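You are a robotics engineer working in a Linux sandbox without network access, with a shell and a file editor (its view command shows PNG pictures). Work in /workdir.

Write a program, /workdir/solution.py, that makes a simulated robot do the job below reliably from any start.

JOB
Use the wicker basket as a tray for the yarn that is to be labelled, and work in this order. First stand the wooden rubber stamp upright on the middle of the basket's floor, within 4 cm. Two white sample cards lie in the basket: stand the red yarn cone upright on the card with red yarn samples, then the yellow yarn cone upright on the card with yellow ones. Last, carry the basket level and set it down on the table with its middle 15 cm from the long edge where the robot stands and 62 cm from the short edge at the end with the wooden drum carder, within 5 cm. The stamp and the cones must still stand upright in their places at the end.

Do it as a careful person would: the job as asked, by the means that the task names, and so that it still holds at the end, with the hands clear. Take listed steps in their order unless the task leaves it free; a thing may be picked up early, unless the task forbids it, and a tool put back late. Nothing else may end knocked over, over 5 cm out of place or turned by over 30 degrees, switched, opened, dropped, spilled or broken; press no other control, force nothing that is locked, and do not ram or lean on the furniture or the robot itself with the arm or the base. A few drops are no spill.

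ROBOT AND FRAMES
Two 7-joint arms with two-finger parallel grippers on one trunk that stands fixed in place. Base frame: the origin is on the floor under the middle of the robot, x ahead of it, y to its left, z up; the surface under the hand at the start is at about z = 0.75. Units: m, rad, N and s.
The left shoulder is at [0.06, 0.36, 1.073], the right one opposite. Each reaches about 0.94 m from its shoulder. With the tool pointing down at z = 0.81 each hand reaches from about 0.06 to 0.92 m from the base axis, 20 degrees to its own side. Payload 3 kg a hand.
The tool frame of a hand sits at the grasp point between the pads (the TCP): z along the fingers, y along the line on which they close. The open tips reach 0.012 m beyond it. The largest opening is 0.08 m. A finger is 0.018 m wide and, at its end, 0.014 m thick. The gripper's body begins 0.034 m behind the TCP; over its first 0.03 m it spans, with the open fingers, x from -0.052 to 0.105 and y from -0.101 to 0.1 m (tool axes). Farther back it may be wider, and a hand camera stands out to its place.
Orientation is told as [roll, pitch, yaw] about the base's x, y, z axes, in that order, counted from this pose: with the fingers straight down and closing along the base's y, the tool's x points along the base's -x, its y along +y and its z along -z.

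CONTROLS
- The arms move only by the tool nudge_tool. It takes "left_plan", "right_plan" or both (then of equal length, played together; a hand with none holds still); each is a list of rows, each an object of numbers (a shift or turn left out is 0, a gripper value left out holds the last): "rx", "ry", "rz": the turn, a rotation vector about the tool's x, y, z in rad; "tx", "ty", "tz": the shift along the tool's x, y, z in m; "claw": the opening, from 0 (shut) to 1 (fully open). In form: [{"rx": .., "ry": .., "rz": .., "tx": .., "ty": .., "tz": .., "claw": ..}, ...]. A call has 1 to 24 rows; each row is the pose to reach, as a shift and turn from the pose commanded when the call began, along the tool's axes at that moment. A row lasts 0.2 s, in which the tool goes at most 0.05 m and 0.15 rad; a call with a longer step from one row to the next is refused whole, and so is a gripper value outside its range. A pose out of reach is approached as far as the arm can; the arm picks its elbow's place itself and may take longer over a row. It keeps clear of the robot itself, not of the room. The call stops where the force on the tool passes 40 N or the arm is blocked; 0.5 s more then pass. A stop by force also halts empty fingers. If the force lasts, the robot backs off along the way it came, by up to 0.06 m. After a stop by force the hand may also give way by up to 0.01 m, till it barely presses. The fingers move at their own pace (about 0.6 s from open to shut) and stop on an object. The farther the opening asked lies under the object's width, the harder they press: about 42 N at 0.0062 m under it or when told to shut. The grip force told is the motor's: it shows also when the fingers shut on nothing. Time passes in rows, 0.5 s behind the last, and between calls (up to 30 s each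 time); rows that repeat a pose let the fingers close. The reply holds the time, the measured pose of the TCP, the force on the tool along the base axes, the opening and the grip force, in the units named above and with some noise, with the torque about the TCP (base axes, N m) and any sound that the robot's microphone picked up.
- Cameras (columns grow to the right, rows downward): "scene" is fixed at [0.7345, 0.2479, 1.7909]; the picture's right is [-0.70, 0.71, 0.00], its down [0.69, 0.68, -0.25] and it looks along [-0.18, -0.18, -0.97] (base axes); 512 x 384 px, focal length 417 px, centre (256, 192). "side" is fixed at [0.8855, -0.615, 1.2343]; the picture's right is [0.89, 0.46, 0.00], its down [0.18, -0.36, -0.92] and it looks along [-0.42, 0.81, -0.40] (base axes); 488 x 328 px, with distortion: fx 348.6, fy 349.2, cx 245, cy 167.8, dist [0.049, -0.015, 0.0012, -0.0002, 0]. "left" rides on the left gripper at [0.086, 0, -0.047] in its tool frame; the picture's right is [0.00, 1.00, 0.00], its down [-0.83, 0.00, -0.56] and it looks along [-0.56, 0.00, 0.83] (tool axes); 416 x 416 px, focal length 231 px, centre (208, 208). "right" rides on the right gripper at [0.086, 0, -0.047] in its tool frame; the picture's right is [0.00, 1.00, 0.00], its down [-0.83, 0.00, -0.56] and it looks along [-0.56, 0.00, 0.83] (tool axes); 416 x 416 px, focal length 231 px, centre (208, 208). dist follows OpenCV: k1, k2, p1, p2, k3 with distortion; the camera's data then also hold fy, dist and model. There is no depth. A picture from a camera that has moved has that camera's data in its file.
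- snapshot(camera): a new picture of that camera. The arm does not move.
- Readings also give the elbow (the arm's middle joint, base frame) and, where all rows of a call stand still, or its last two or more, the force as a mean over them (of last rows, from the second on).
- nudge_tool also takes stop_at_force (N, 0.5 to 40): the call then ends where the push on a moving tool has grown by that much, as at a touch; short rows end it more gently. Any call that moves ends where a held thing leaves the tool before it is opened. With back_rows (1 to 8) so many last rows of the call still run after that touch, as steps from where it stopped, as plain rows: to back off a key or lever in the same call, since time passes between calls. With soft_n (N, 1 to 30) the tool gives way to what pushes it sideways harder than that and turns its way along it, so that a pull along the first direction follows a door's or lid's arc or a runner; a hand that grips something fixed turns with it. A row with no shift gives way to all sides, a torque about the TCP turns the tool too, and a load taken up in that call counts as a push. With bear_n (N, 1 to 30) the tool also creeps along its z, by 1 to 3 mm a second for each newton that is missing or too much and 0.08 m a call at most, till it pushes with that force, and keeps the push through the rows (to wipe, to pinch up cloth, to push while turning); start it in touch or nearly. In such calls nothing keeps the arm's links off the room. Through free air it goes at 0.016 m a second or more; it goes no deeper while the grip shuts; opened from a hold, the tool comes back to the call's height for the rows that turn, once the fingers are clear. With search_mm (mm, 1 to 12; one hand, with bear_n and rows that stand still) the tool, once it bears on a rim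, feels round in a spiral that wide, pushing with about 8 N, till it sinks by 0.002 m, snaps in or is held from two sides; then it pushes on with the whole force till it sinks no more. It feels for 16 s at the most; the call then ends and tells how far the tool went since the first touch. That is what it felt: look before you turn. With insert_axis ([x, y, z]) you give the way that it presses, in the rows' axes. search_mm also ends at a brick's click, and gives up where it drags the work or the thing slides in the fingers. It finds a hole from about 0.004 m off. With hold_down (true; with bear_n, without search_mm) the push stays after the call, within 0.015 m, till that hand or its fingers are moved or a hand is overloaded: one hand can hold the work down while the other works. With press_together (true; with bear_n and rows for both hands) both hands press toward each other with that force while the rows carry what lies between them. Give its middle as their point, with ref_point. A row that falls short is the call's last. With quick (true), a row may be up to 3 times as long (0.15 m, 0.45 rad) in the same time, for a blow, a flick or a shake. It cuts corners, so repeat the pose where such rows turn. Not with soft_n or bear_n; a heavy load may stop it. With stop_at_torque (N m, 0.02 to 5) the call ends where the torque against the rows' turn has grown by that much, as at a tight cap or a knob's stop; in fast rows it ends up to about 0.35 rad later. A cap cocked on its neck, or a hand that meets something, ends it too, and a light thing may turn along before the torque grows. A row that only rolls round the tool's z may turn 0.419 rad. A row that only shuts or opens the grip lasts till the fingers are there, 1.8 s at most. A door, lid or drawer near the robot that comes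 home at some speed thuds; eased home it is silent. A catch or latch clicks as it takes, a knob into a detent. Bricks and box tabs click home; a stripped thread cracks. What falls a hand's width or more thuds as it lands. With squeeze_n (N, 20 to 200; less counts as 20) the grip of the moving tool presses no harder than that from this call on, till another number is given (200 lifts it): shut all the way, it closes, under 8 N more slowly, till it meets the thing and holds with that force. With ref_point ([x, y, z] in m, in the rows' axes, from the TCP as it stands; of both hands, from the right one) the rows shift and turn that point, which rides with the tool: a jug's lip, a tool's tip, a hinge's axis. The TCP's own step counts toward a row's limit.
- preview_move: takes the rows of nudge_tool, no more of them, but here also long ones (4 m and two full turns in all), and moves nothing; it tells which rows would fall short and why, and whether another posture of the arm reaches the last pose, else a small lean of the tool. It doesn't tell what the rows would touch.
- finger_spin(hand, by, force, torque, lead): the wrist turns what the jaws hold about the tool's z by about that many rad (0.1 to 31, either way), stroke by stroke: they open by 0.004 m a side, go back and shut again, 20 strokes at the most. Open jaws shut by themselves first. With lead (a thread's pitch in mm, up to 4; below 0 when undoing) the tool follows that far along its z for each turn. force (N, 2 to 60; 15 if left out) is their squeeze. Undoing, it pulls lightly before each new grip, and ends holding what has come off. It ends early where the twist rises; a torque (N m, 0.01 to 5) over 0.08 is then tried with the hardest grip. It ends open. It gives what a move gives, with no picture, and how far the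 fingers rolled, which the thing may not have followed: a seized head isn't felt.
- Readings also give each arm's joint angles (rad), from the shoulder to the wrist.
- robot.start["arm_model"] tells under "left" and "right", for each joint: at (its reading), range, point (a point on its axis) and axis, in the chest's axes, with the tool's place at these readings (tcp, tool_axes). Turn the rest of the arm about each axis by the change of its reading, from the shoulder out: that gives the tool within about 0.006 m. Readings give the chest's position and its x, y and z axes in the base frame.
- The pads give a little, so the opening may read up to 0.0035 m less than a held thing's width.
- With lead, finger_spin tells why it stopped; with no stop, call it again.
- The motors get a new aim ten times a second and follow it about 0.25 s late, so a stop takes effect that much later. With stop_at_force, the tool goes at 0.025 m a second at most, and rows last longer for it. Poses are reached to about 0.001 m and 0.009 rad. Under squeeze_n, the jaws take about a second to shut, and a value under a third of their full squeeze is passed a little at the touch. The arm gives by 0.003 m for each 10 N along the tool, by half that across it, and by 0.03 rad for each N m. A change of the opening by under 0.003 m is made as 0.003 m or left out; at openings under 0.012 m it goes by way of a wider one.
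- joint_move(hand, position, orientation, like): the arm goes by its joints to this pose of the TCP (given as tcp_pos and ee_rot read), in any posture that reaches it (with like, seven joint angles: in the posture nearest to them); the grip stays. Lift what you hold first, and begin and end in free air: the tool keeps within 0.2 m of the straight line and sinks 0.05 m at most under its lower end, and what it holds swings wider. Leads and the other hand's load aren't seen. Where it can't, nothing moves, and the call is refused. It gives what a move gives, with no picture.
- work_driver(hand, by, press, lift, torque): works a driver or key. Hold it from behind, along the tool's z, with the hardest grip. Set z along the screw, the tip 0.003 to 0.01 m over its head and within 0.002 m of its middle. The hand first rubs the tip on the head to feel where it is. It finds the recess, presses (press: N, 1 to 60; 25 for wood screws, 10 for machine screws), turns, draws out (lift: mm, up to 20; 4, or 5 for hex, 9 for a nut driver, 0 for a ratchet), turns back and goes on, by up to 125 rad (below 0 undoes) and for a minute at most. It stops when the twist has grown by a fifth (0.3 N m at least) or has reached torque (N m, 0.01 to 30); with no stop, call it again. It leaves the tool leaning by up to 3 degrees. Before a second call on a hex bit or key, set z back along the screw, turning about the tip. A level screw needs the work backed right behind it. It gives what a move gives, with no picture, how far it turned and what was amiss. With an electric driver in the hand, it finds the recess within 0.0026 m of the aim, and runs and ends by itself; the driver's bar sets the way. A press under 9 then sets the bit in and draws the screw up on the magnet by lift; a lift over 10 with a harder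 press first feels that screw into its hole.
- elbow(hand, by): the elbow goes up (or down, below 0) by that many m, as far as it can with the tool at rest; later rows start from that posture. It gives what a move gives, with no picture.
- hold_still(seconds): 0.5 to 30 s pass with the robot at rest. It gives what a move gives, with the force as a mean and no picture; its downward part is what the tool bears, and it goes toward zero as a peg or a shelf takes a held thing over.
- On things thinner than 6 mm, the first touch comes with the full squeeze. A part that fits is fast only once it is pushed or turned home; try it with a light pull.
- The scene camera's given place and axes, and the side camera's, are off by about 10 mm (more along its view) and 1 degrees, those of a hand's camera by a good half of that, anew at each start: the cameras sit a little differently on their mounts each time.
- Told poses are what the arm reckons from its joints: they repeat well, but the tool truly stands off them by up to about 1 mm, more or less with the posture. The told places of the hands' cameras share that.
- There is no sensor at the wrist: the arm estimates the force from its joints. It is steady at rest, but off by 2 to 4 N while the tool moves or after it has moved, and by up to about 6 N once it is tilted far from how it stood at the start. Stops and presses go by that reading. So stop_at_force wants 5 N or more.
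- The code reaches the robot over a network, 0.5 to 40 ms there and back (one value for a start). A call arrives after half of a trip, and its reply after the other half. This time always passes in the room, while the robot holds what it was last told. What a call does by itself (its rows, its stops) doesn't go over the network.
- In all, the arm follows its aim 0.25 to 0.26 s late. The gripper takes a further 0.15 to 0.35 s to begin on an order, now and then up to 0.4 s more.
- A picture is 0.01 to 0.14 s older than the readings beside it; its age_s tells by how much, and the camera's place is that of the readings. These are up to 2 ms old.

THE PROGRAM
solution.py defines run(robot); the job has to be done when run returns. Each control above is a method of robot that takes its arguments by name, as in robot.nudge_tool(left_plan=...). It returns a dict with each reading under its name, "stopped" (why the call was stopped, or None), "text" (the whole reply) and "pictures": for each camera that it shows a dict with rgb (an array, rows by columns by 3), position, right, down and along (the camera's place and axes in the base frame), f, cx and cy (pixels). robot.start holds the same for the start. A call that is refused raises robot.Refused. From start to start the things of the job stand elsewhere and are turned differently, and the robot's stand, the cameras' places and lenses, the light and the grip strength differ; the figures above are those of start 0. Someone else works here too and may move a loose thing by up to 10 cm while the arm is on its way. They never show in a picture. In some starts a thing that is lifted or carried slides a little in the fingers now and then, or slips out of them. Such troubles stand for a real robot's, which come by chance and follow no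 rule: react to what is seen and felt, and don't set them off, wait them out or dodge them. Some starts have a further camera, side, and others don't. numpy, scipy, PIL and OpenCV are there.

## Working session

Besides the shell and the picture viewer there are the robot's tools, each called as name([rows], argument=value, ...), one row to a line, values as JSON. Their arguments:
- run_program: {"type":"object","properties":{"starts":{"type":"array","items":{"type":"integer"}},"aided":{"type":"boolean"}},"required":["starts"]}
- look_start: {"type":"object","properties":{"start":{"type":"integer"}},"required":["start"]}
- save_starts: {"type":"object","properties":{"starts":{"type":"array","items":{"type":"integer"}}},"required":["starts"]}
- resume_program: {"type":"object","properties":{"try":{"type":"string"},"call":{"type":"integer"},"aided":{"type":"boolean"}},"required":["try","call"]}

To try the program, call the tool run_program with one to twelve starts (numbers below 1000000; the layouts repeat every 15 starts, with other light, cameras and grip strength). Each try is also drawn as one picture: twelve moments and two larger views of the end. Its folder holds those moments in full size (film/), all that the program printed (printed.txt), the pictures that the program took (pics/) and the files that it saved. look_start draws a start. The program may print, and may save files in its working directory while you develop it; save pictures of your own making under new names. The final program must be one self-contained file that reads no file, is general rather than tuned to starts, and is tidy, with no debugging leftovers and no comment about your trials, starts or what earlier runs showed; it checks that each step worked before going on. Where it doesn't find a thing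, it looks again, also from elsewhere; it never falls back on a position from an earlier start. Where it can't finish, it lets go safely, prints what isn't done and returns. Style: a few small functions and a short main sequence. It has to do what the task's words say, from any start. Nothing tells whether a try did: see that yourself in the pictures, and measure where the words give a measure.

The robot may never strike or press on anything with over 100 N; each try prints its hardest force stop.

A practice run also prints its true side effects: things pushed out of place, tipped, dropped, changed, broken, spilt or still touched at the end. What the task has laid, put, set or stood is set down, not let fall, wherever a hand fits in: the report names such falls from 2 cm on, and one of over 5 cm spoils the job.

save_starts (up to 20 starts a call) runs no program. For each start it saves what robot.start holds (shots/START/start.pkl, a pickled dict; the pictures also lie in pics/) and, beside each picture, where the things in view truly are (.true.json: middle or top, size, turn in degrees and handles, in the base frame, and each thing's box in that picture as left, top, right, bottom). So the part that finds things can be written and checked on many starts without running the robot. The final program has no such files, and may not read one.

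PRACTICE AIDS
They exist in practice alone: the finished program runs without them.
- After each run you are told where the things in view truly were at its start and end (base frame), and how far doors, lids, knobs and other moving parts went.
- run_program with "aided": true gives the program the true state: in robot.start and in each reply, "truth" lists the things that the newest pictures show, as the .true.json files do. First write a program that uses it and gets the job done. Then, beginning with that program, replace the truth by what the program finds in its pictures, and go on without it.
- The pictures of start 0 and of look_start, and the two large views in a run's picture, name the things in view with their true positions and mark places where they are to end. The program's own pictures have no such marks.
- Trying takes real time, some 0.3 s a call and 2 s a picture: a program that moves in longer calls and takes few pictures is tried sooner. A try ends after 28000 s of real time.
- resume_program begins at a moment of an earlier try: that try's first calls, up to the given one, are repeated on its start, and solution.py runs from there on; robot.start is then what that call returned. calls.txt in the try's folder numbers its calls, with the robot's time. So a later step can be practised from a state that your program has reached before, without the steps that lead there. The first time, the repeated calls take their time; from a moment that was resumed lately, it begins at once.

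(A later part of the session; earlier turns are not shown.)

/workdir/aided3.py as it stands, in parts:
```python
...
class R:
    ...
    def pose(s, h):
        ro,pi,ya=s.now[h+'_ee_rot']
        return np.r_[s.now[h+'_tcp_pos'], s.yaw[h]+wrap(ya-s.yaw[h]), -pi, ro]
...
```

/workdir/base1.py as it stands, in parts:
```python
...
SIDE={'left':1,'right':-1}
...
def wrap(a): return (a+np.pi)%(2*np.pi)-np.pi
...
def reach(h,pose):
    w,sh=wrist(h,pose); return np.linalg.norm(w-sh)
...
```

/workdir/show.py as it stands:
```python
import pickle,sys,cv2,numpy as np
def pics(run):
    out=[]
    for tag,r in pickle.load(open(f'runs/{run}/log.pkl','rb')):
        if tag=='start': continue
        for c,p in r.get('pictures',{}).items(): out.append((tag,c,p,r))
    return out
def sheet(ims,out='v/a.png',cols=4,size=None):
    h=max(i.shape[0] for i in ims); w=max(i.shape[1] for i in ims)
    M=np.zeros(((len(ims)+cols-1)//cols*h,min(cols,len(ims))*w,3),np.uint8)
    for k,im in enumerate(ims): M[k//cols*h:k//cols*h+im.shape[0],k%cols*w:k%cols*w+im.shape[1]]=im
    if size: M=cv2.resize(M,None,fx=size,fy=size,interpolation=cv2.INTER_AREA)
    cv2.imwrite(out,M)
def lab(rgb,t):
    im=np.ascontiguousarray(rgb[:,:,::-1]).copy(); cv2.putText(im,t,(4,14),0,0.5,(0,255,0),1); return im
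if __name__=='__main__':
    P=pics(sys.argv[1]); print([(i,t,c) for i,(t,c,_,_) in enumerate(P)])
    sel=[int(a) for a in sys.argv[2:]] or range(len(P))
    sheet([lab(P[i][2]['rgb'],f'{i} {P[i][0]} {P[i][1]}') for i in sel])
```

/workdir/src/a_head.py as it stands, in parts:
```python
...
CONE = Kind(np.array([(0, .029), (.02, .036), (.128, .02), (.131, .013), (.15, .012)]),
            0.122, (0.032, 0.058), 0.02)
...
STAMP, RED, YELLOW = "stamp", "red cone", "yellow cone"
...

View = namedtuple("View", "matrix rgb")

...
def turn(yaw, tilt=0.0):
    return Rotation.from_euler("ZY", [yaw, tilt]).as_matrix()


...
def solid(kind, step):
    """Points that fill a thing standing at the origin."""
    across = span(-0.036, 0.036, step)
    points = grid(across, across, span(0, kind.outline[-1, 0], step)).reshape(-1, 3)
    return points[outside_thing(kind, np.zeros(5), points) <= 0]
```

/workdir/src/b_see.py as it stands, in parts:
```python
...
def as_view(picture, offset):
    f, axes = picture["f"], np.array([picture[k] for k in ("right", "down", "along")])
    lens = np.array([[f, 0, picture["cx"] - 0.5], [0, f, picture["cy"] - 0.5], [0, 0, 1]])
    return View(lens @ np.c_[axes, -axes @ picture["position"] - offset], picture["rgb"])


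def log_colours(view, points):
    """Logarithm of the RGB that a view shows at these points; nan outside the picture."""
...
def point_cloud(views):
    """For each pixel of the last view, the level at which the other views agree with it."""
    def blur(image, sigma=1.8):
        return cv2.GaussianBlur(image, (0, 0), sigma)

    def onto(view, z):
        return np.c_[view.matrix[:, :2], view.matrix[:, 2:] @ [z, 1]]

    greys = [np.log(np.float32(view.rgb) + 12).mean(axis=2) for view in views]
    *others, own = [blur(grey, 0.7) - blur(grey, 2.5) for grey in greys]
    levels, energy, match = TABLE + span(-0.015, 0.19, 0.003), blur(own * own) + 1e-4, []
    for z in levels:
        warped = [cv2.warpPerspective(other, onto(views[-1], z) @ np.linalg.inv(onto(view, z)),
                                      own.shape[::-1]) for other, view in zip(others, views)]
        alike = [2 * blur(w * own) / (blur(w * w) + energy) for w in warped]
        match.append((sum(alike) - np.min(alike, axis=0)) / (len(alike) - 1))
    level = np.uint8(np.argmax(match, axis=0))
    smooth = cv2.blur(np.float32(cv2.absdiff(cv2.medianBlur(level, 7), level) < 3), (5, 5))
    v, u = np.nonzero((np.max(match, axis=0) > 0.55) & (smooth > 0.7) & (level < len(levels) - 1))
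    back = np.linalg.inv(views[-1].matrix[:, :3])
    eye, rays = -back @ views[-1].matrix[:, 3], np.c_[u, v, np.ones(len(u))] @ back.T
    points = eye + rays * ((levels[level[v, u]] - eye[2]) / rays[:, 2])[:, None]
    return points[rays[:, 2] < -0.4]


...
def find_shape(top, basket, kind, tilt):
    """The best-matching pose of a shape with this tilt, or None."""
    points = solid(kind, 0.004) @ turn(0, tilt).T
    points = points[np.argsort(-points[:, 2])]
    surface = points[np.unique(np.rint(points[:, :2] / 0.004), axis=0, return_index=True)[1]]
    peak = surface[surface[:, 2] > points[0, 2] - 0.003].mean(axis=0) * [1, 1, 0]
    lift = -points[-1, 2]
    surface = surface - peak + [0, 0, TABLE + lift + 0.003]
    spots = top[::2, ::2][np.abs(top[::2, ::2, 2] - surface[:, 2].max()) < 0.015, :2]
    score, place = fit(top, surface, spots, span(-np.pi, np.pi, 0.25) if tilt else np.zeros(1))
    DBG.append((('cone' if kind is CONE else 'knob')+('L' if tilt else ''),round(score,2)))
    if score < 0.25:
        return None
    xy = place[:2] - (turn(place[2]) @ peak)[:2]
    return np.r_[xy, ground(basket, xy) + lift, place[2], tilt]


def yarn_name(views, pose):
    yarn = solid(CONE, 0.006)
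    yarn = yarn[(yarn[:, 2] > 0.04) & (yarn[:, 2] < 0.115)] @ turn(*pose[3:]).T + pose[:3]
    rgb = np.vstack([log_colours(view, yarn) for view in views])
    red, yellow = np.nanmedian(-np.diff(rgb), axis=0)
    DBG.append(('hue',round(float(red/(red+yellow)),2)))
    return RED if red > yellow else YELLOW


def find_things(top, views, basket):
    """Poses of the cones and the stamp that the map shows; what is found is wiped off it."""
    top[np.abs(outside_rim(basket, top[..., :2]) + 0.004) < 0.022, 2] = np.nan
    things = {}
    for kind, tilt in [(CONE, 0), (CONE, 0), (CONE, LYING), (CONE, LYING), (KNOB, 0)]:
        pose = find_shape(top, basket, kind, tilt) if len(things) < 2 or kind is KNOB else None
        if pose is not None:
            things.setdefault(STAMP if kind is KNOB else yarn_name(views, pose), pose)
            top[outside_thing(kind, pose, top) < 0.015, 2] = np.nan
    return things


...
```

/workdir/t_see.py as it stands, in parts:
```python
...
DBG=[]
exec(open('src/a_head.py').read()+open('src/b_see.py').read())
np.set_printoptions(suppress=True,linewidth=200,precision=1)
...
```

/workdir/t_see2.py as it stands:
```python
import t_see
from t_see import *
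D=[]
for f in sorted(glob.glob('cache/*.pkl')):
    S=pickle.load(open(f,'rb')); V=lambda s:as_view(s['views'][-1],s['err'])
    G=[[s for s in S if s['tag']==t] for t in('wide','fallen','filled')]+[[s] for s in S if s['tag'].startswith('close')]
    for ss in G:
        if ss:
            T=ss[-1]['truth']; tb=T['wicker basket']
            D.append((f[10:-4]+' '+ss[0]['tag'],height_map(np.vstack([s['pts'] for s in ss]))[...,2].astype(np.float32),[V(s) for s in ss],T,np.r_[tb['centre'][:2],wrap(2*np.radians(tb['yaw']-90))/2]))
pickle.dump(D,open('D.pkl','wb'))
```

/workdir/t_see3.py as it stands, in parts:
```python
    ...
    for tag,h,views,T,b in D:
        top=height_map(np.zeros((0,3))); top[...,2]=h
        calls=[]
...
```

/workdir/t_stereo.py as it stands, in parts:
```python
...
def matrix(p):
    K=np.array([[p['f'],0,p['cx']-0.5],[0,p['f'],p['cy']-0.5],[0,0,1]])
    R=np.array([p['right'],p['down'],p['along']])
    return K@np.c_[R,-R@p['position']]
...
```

View /workdir/v/a.png

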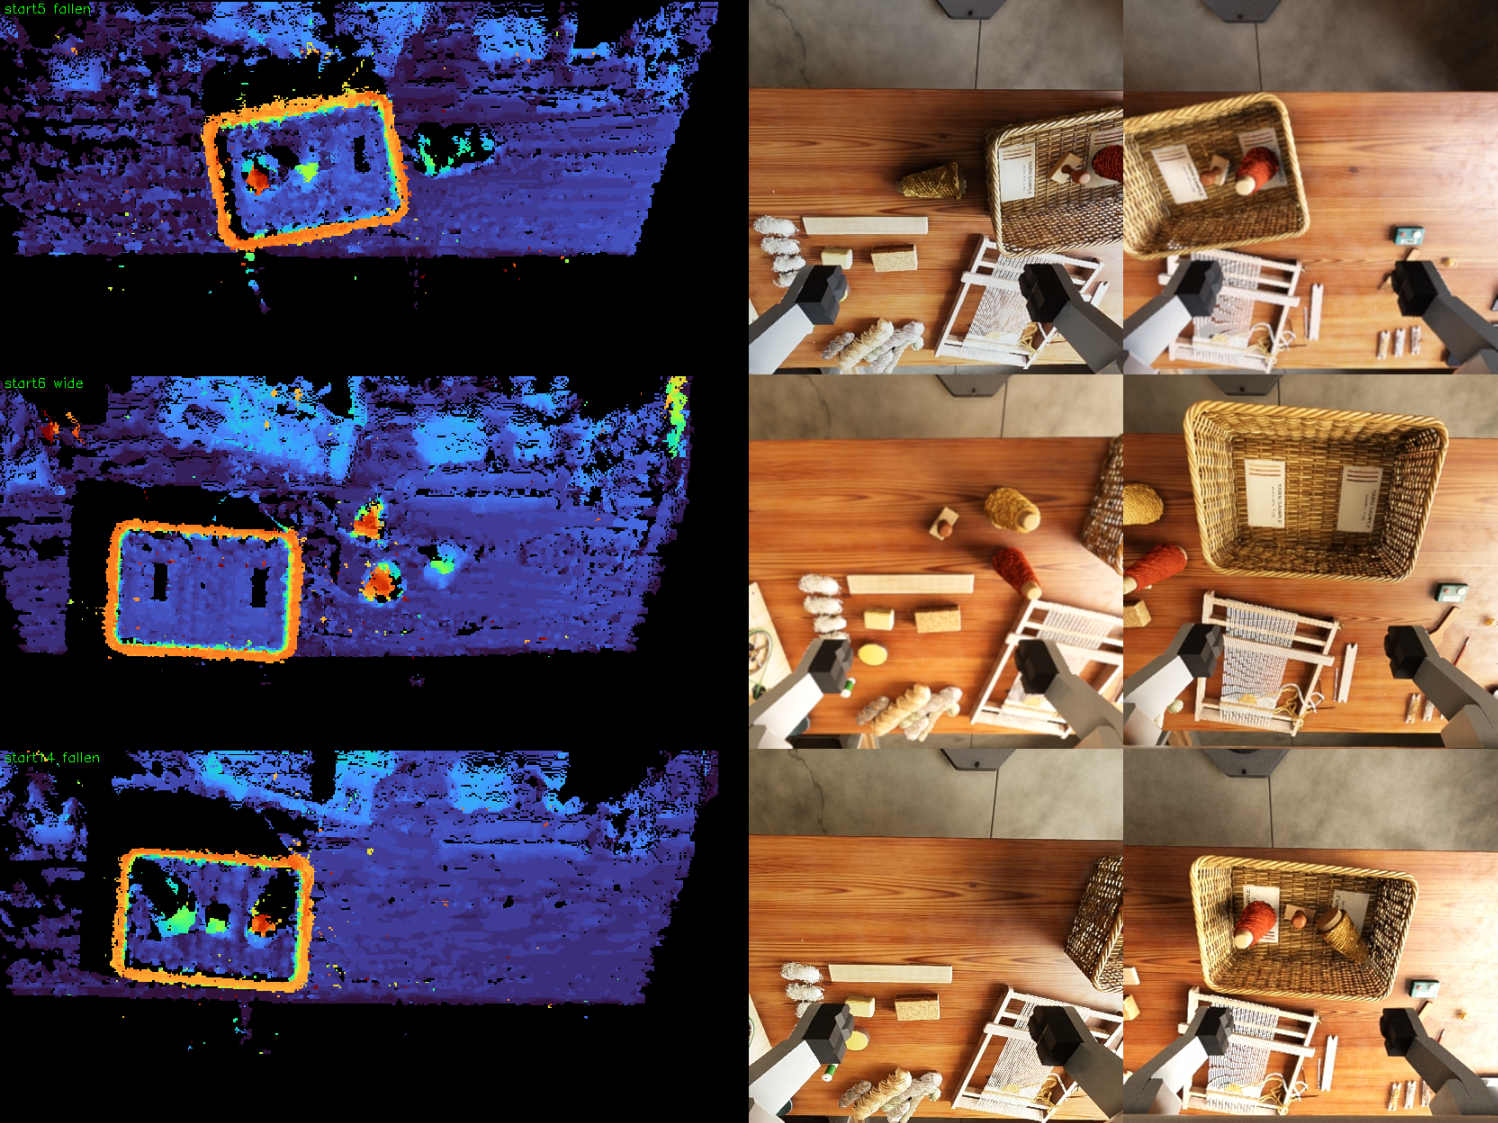

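```bash
cd /workdir && python3 - <<'E'
s=open('src/b_see.py').read()
s=s.replace("** POW","** 3")
a=s.index("def yarn_name"); b=s.index("def find_things")
s=s[:a]+'''def yarn_name(views, pose):
    """Red yarn lacks more green than yellow yarn does, measured against their lack of blue."""
    yarn = solid(CONE, 0.005)
    yarn = yarn[(yarn[:, 2] > 0.07) & (yarn[:, 2] < 0.12)] * [0.8, 0.8, 1]
    nearest = min(views, key=lambda view: np.linalg.norm(view.eye - pose[:3]))
    tint = -np.diff(log_colours(nearest, yarn @ turn(*pose[3:]).T + pose[:3]))
    red, yellow = np.nansum(tint, axis=0)
    DBG.append(('hue',round(float(red/(red+yellow)),2)))
    return RED if red > yellow else YELLOW


'''+s[b:]
s=s.replace('''    return View(lens @ np.c_[axes, -axes @ picture["position"] - offset], picture["rgb"])''','''    eye = picture["position"] + offset @ axes
    return View(lens @ np.c_[axes, -axes @ eye], eye, picture["rgb"])''')
s=s.replace('''    back = np.linalg.inv(views[-1].matrix[:, :3])
    eye, rays = -back @ views[-1].matrix[:, 3], np.c_[u, v, np.ones(len(u))] @ back.T
''','''    eye, rays = views[-1].eye, np.c_[u, v, np.ones(len(u))] @ np.linalg.inv(views[-1].matrix[:, :3]).T
''')
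s=s.replace("if score < 0.25:","if score < 0.3:")
open('src/b_see.py','w').write(s)
s=open('src/a_head.py').read()
s=s.replace('"matrix rgb"','"matrix eye rgb"')
open('src/a_head.py','w').write(s)
s=open('t_see3.py').read()
s=s.replace("top[...,2]=h","top[...,2]=h; top[top[...,0]>T['pine table front strip']['top'][0]-0.13+0.36,2]=np.nan; top[top[...,1]<-0.55,2]=np.nan")
open('t_see3.py','w').write(s)
E
python3 t_see2.py; python3 t_see3.py 3
```

```text
POW 3.0
  ('cone', False) 54 [(0.28, 'start15 close rubber stamp'), (0.1, 'start8 close rubber stamp'), (0.1, 'start14 close rubber stamp'), (0.08, 'start4 filled'), (0.08, 'start15 close rubber stamp')]
  ('cone', True) 94 [(0.09, 'start2 close red yarn cone'), (0.22, 'start4 close rubber stamp'), (0.22, 'start4 close rubber stamp'), (0.27, 'start6 close rubber stamp'), (0.27, 'start6 close rubber stamp')]
  ('coneL', False) 84 [(0.37, 'start9 close rubber stamp'), (0.29, 'start9 close rubber stamp'), (0.24, 'start9 close red yarn cone'), (0.24, 'start9 close red yarn cone'), (0.17, 'start5 close red yarn cone')]
  ('coneL', True) 10 [(0.24, 'start5 fallen'), (0.24, 'start5 fallen'), (0.41, 'start14 fallen'), (0.54, 'start15 fallen'), (0.56, 'start4 fallen')]
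  ('knob', False) 13 [(0.31, 'start14 close red yarn cone'), (0.3, 'start6 close red yarn cone'), (0.26, 'start2 close red yarn cone'), (0.23, 'start11 close red yarn cone'), (0.17, 'start12 close red yarn cone')]
  ('knob', True) 63 [(0.47, 'start13 wide'), (0.49, 'start10 wide'), (0.49, 'start9 wide'), (0.5, 'start3 wide'), (0.52, 'start6 wide')]
  hue [0.53, 0.56, 0.56, 0.57, 0.57] [0.37, 0.38, 0.38, 0.39, 0.48]
  err {'stamp': (array([1.7, 0.1]), array([2.2, 2.8]), np.float64(5.9533761978588124)), 'red cone': (array([0.8, 0.7]), array([1.1, 1.9]), np.float64(6.080624736031702))}
```

```bash
cd /workdir && for s in 0 10 3; do echo == $s; sed -n '/^lean/,$p' runs/008_start$s/out.txt | grep -v '   T' | cut -c1-260; done; python3 - <<'E'
import pickle,sys
from show import *
ims=[]
for r in('008_start3','008_start10'):
    for t,c,p,_ in pics(r):
        if t in('at rim','lifted'): ims.append(lab(p['rgb'],r+t+c))
sheet(ims,cols=3)
E
```

```text
== 0
lean {'left': np.float64(0.0), 'right': np.float64(0.0)}
  mv 121.8  [('l', [0.69, 0.3, 1.1, 0.0, -0.201, -0.002], [0.9, -0.5, 0.8], 0.0798), ('r', [0.45, -0.55, 1.1, -0.004, -0.0, -0.003], [0.0, 2.9, -2.6], 0.0637)] []
  mv 125.9  [('l', [0.69, 0.468, 1.03, 0.004, 0.004, -0.38], [0.6, 1.0, -0.6], 0.0398), ('r', [0.686, 0.135, 1.032, 0.005, -0.003, 0.379], [-0.3, 2.6, -3.2], 0.0398)] []
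  mv 127.1  [('l', [0.69, 0.468, 0.93, -0.009, 0.002, -0.379], [0.4, 2.4, -2.2], 0.0398), ('r', [0.691, 0.132, 0.93, 0.003, -0.0, 0.382], [0.2, 3.4, -1.3], 0.0398)] []
  mv 130.6  [('l', [0.689, 0.468, 0.858, 0.0, 0.002, -0.381], [-1.9, 0.6, -2.9], 0.0398), ('r', [0.69, 0.132, 0.858, -0.003, -0.0, 0.382], [0.0, 1.7, -1.1], 0.0398)] []
  mv 131.9  [('l', [0.689, 0.474, 0.858, 0.005, -0.007, -0.354], [0.0, 10.8, -2.4], 0.012), ('r', [0.691, 0.126, 0.855, -0.002, -0.0, 0.352], [-2.1, -7.1, -1.3], 0.0122)] []
  mv 133.2  [('l', [0.69, 0.474, 0.89, 0.003, 0.003, -0.365], [0.7, 19.1, -5.6], 0.012), ('r', [0.692, 0.127, 0.89, 0.0, 0.007, 0.365], [-1.5, -15.3, -5.2], 0.0125)] []
  mv 135.5  [('l', [0.691, 0.314, 0.897, 0.004, -0.002, -0.375], [-0.7, 29.7, -3.5], 0.013), ('r', [0.691, -0.034, 0.884, -0.006, -0.0, 0.391], [-1.3, -27.8, -3.5], 0.0122)] []
  mv 137.9 stopped in row 9 (right hand): the force on the tool passed its limit at 40 N (the reading [('l', [0.691, 0.168, 0.895, -0.002, -0.002, -0.354], [0.2, -3.8, -6.1], 0.0125), ('r', [0.69, -0.179, 0.884, -0.007, -0.003, 0.358], [-2.0, 3.2, -5.8], 0.011
  mv 140.2  [('l', [0.693, -0.004, 0.897, 0.001, 0.001, -0.379], [-0.4, 12.4, -3.5], 0.013), ('r', [0.691, -0.352, 0.888, -0.011, 0.007, 0.37], [-0.6, -6.8, -3.7], 0.0122)] []
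  mv 142.5 stopped in row 2 (right hand): the force on the tool changed by as much as was asked; the  [('l', [0.692, -0.006, 0.863, 0.0, 0.003, -0.375], [-1.4, -0.3, -8.8], 0.0125), ('r', [0.69, -0.354, 0.86, -0.009, 0.002, 0.347], [-0.8, 1.4, -5.0], 0.012)] [
  mv 143.6  [('l', [0.692, -0.006, 0.863, 0.009, 0.004, -0.387], [0.4, -0.4, -3.4], 0.0406), ('r', [0.69, -0.354, 0.861, -0.009, 0.002, 0.372], [0.3, 2.4, -1.8], 0.04)] []
  mv 146.1  [('l', [0.693, -0.006, 1.049, 0.009, 0.004, -0.386], [-1.1, 0.1, -1.5], 0.0406), ('r', [0.69, -0.354, 1.049, -0.009, -0.0, 0.372], [0.7, 1.4, -1.6], 0.04)] []
  mv 148.3  [('l', [0.608, -0.108, 1.173, 0.0, -0.162, -0.072], [-1.1, -0.7, -0.8], 0.0406), ('r', [0.479, -0.526, 1.137, -0.002, 0.003, 0.047], [-0.6, 3.6, -1.9], 0.04)] []
== 10
lean {'left': np.float64(0.0), 'right': np.float64(0.5235987755982988)}
  mv 110.9  [('l', [0.771, 0.302, 1.1, -0.002, -0.2, -0.002], [0.2, 0.4, -0.3], 0.0799), ('r', [0.45, -0.55, 1.1, 0.0, 0.004, 0.002], [0.2, -0.9, 1.2], 0.0637)] []
  mv 115.7  [('l', [0.757, 0.468, 1.03, 0.087, 0.002, -0.377], [-2.4, 0.3, -2.1], 0.04), ('r', [0.786, 0.135, 1.027, 0.087, 0.517, 0.375], [-0.7, 0.3, 1.4], 0.0396)] []
  mv 117.6  [('l', [0.756, 0.47, 0.931, 0.087, -0.0, -0.386], [-1.2, 0.0, -2.1], 0.04), ('r', [0.786, 0.135, 0.93, 0.084, 0.524, 0.382], [-0.9, 0.3, 1.7], 0.0396)] []
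  mv 121.0  [('l', [0.756, 0.469, 0.858, 0.086, -0.0, -0.377], [-1.4, 0.0, -0.9], 0.04), ('r', [0.786, 0.135, 0.859, 0.093, 0.524, 0.384], [-2.0, -0.7, 5.4], 0.0396)] []
  mv 122.2  [('l', [0.755, 0.475, 0.856, 0.089, -0.002, -0.361], [-3.4, 8.6, -1.0], 0.0122), ('r', [0.788, 0.129, 0.857, 0.079, 0.52, 0.377], [0.8, -8.3, 3.5], 0.0137)] []
  mv 123.5  [('l', [0.756, 0.476, 0.89, 0.098, -0.003, -0.382], [-4.8, 18.6, -1.5], 0.013), ('r', [0.788, 0.129, 0.886, 0.08, 0.522, 0.37], [4.3, -17.1, 1.0], 0.0137)] []
  mv 126.0  [('l', [0.751, 0.297, 0.892, 0.061, 0.002, -0.37], [-5.3, 25.8, -5.1], 0.0126), ('r', [0.774, -0.05, 0.89, 0.052, 0.529, 0.377], [3.3, -26.2, -1.3], 0.0137)] []
  mv 128.6  [('l', [0.746, 0.12, 0.894, 0.035, -0.0, -0.37], [-3.4, 36.3, -5.2], 0.013), ('r', [0.76, -0.228, 0.889, 0.019, 0.529, 0.373], [2.8, -35.2, -2.0], 0.0137)] []
  mv 130.0 stopped in row 5 (right hand): the force on the tool passed its limit at 41 N (the reading [('l', [0.745, 0.06, 0.89, 0.023, -0.004, -0.361], [-1.6, -0.9, -6.2], 0.0126), ('r', [0.756, -0.288, 0.886, -0.004, 0.52, 0.363], [0.2, 0.1, -2.2], 0.013)] [
  mv 134.7 stopped in row 3 (left hand): the force on the tool changed by as much as was asked; the c [('l', [0.742, -0.026, 0.863, 0.006, 0.005, -0.359], [-3.3, 2.5, -5.5], 0.0122), ('r', [0.747, -0.374, 0.863, -0.021, 0.532, 0.365], [0.7, -1.3, 1.3], 0.013)]
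  mv 136.4  [('l', [0.743, -0.026, 0.864, 0.007, 0.005, -0.358], [-0.8, -1.6, -0.7], 0.04), ('r', [0.747, -0.374, 0.862, -0.009, 0.534, 0.375], [-1.6, -0.6, 2.0], 0.04)] []
  mv 138.9  [('l', [0.743, -0.02, 1.052, 0.007, 0.004, -0.382], [-0.3, -2.3, -2.3], 0.04), ('r', [0.747, -0.373, 1.05, -0.009, 0.532, 0.374], [-0.6, -0.2, 0.7], 0.04)] []
  mv 140.5  [('l', [0.698, -0.086, 1.113, 0.005, -0.083, -0.227], [-0.5, -0.2, -1.3], 0.04), ('r', [0.598, -0.461, 1.1, -0.003, 0.274, 0.185], [-0.6, -0.2, 0.2], 0.04)] []
== 3
lean {'left': np.float64(0.0), 'right': np.float64(0.0)}
  mv 91.7  [('l', [0.61, 0.367, 1.099, 0.002, -0.199, -0.002], [1.1, 0.4, -0.8], 0.0799), ('r', [0.45, -0.55, 1.1, 0.004, -0.003, 0.003], [-0.2, -1.1, -1.0], 0.0799)] []
  mv 96.8  [('l', [0.581, 0.533, 1.03, 0.169, -0.002, -0.375], [-0.6, -0.5, 0.9], 0.04), ('r', [0.643, 0.2, 1.029, 0.169, 0.004, 0.377], [0.2, -0.5, -2.7], 0.04)] []
  mv 98.7  [('l', [0.581, 0.531, 0.93, 0.178, 0.002, -0.384], [-0.2, 0.1, 1.0], 0.04), ('r', [0.639, 0.202, 0.931, 0.178, -0.002, 0.384], [0.4, -2.5, -2.0], 0.04)] []
  mv 102.9  [('l', [0.581, 0.532, 0.858, 0.178, 0.002, -0.384], [0.5, -1.3, 0.9], 0.04), ('r', [0.64, 0.2, 0.857, 0.173, -0.001, 0.379], [-1.9, -0.2, -2.7], 0.04)] []
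  mv 104.3  [('l', [0.58, 0.537, 0.858, 0.178, 0.004, -0.363], [-1.2, 7.1, 0.8], 0.0124), ('r', [0.642, 0.195, 0.854, 0.175, -0.002, 0.356], [1.8, -9.5, -1.5], 0.0122)] []
  mv 105.7  [('l', [0.581, 0.538, 0.891, 0.176, -0.0, -0.364], [-2.1, 17.6, -3.0], 0.0122), ('r', [0.642, 0.196, 0.889, 0.173, -0.004, 0.365], [2.6, -19.2, -6.5], 0.0124)] []
  mv 108.3  [('l', [0.6, 0.356, 0.895, 0.119, -0.005, -0.384], [-2.9, 28.5, -3.6], 0.0132), ('r', [0.641, 0.012, 0.885, 0.11, 0.007, 0.386], [3.5, -29.9, -6.0], 0.0124)] []
  mv 110.9 stopped in row 10 (right hand): the force on the tool passed its limit at 41 N (the readin [('l', [0.62, 0.188, 0.893, 0.059, -0.0, -0.353], [0.0, -1.2, -3.6], 0.0124), ('r', [0.64, -0.159, 0.884, 0.054, 0.003, 0.363], [1.2, -2.2, -6.6], 0.0119)] []
  mv 113.6  [('l', [0.642, -0.004, 0.895, 0.002, -0.007, -0.382], [-1.3, 11.6, -4.3], 0.0127), ('r', [0.64, -0.351, 0.89, -0.009, 0.007, 0.366], [0.9, -11.9, -5.1], 0.0124)] []
  mv 116.1 stopped in row 2 (left hand): the force on the tool changed by as much as was asked; the c [('l', [0.642, -0.007, 0.858, -0.003, -0.0, -0.372], [0.3, -0.4, -1.7], 0.0124), ('r', [0.641, -0.354, 0.856, -0.007, 0.003, 0.358], [1.1, -1.2, -5.2], 0.0124
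  mv 117.2  [('l', [0.643, -0.006, 0.858, 0.005, 0.004, -0.382], [0.7, -0.6, 1.3], 0.0405), ('r', [0.641, -0.353, 0.857, -0.005, 0.009, 0.375], [0.4, 0.3, -2.1], 0.0402)] []
  mv 119.8  [('l', [0.644, -0.005, 1.05, 0.005, 0.004, -0.38], [-0.6, 0.1, -0.7], 0.0405), ('r', [0.641, -0.353, 1.05, -0.007, 0.007, 0.374], [0.8, -1.7, -3.2], 0.0402)] []
  mv 121.8  [('l', [0.541, -0.13, 1.202, 0.0, -0.199, -0.002], [-0.2, 1.5, 0.1], 0.0405), ('r', [0.451, -0.549, 1.15, -0.002, 0.002, -0.002], [0.3, -0.6, -2.1], 0.0402)] []
```

View /workdir/v/a.png

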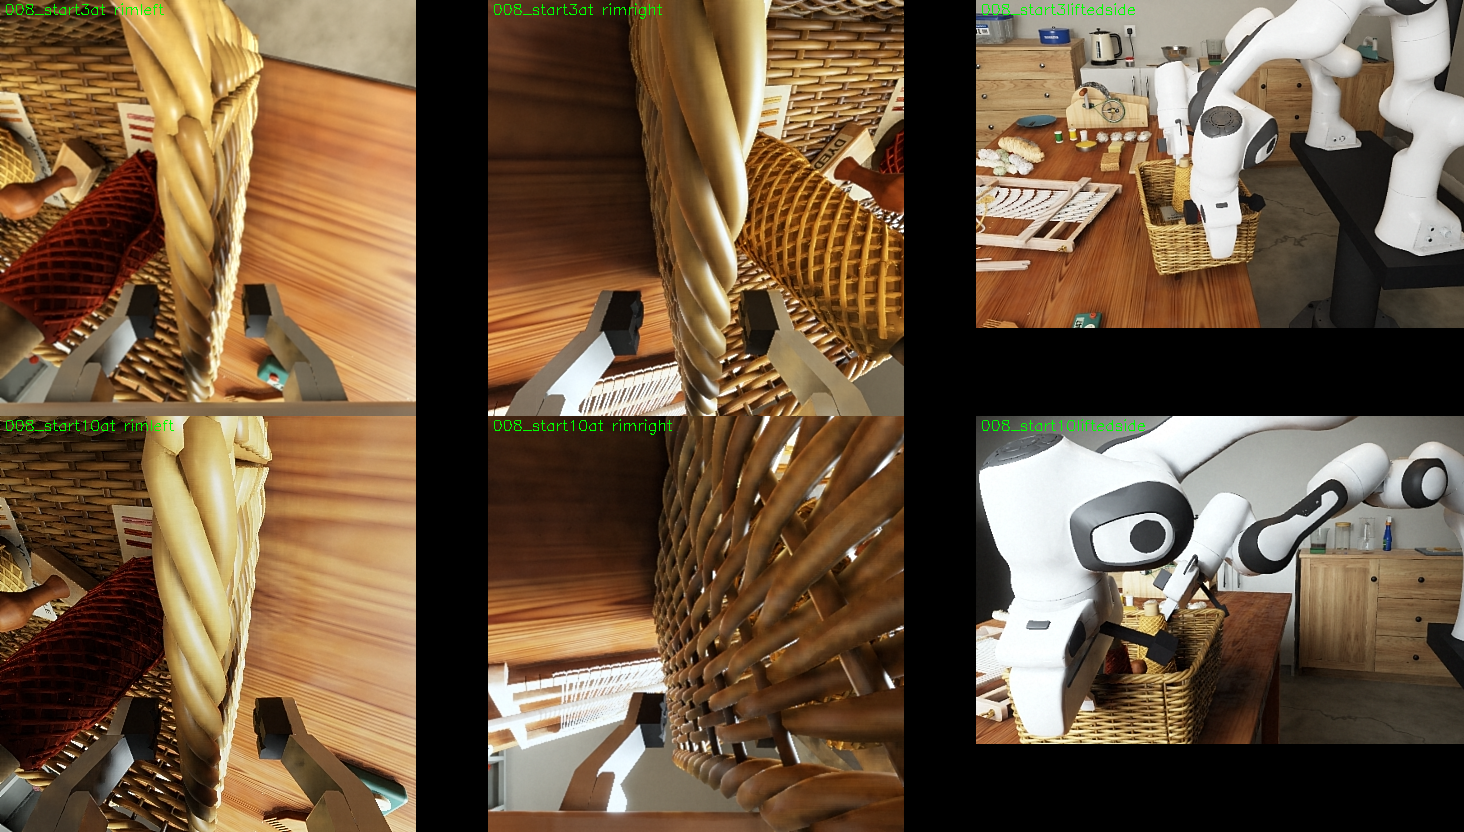

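```bash
cd /workdir && cat > t_r.py <<'E'
import json,pickle,glob,numpy as np
from base1 import *
for st in range(15):
    T={}
    for f in glob.glob(f'shots/{st}/**/*.true.json',recursive=True):
        j=json.load(open(f)); 
        for t in (j if isinstance(j,list) else j.get('things',j.get('truth',[]))): T[t['name']]=t
    if 'pine table front strip' not in T: print(st,'?'); continue
    tb=T['wicker basket']; b=np.r_[tb['centre'][:2],wrap(2*np.radians(tb['yaw']-90))/2]; e=np.r_[np.array(T['pine table front strip']['top'][:2])+[0.02,-0.33],0]
    def g(b,h,l,ro,dx=0): s=SIDE[h]; return np.r_[b[:2]+s*0.172*np.array([-np.sin(b[2]),np.cos(b[2])])+[dx,0],0.885,b[2],l,-s*ro]
    print(st,b.round(2),e.round(2),'R',[round(reach('right',g(b,'right',l,ro)),3) for ro in(0.38,0.55) for l in(0,0.17,0.35)],'L',[round(reach('left',g(e,'left',l,0.38)),3) for l in(0,0.17)])
E
python3 t_r.py | sed 's/np.float64//g'
```

```text
0 [0.69 0.3  0.  ] [ 0.69 -0.18  0.  ] R [(0.666), (0.643), (0.623), (0.652), (0.631), (0.614)] L [(0.607), (0.581)]
1 [0.64 0.3  0.  ] [ 0.64 -0.18  0.  ] R [(0.625), (0.603), (0.583), (0.61), (0.591), (0.574)] L [(0.562), (0.537)]
2 [0.72 0.3  0.09] [ 0.69 -0.28  0.  ] R [(0.71), (0.685), (0.662), (0.698), (0.676), (0.655)] L [(0.655), (0.632)]
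3 [0.61 0.37 0.17] [ 0.64 -0.18  0.  ] R [(0.678), (0.653), (0.631), (0.665), (0.643), (0.624)] L [(0.562), (0.537)]
4 [ 0.7   0.28 -0.05] [ 0.74 -0.23  0.  ] R [(0.653), (0.63), (0.611), (0.637), (0.618), (0.601)] L [(0.674), (0.649)]
5 [0.69 0.11 0.17] [ 0.69 -0.28  0.  ] R [(0.624), (0.594), (0.567), (0.621), (0.593), (0.568)] L [(0.655), (0.632)]
6 [ 0.6   0.31 -0.05] [ 0.64 -0.18  0.  ] R [(0.589), (0.57), (0.552), (0.573), (0.555), (0.541)] L [(0.562), (0.537)]
7 ?
8 [0.63 0.46 0.03] [ 0.64 -0.23  0.  ] R [(0.725), (0.705), (0.688), (0.707), (0.69), (0.676)] L [(0.587), (0.563)]
9 [0.69 0.2  0.  ] [ 0.69 -0.28  0.  ] R [(0.616), (0.591), (0.568), (0.604), (0.581), (0.562)] L [(0.655), (0.632)]
10 [0.77 0.3  0.09] [ 0.74 -0.23  0.  ] R [(0.755), (0.729), (0.705), (0.743), (0.72), (0.699)] L [(0.674), (0.649)]
11 [0.68 0.3  0.02] [ 0.69 -0.28  0.  ] R [(0.663), (0.64), (0.619), (0.649), (0.628), (0.61)] L [(0.655), (0.632)]
12 [0.66 0.38 0.1 ] [ 0.69 -0.23  0.  ] R [(0.709), (0.686), (0.665), (0.695), (0.674), (0.656)] L [(0.63), (0.605)]
13 [0.62 0.25 0.14] [ 0.64 -0.28  0.  ] R [(0.611), (0.584), (0.561), (0.6), (0.576), (0.556)] L [(0.614), (0.591)]
14 [ 0.69  0.29 -0.07] [ 0.69 -0.23  0.  ] R [(0.643), (0.622), (0.603), (0.627), (0.609), (0.593)] L [(0.63), (0.605)]
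```

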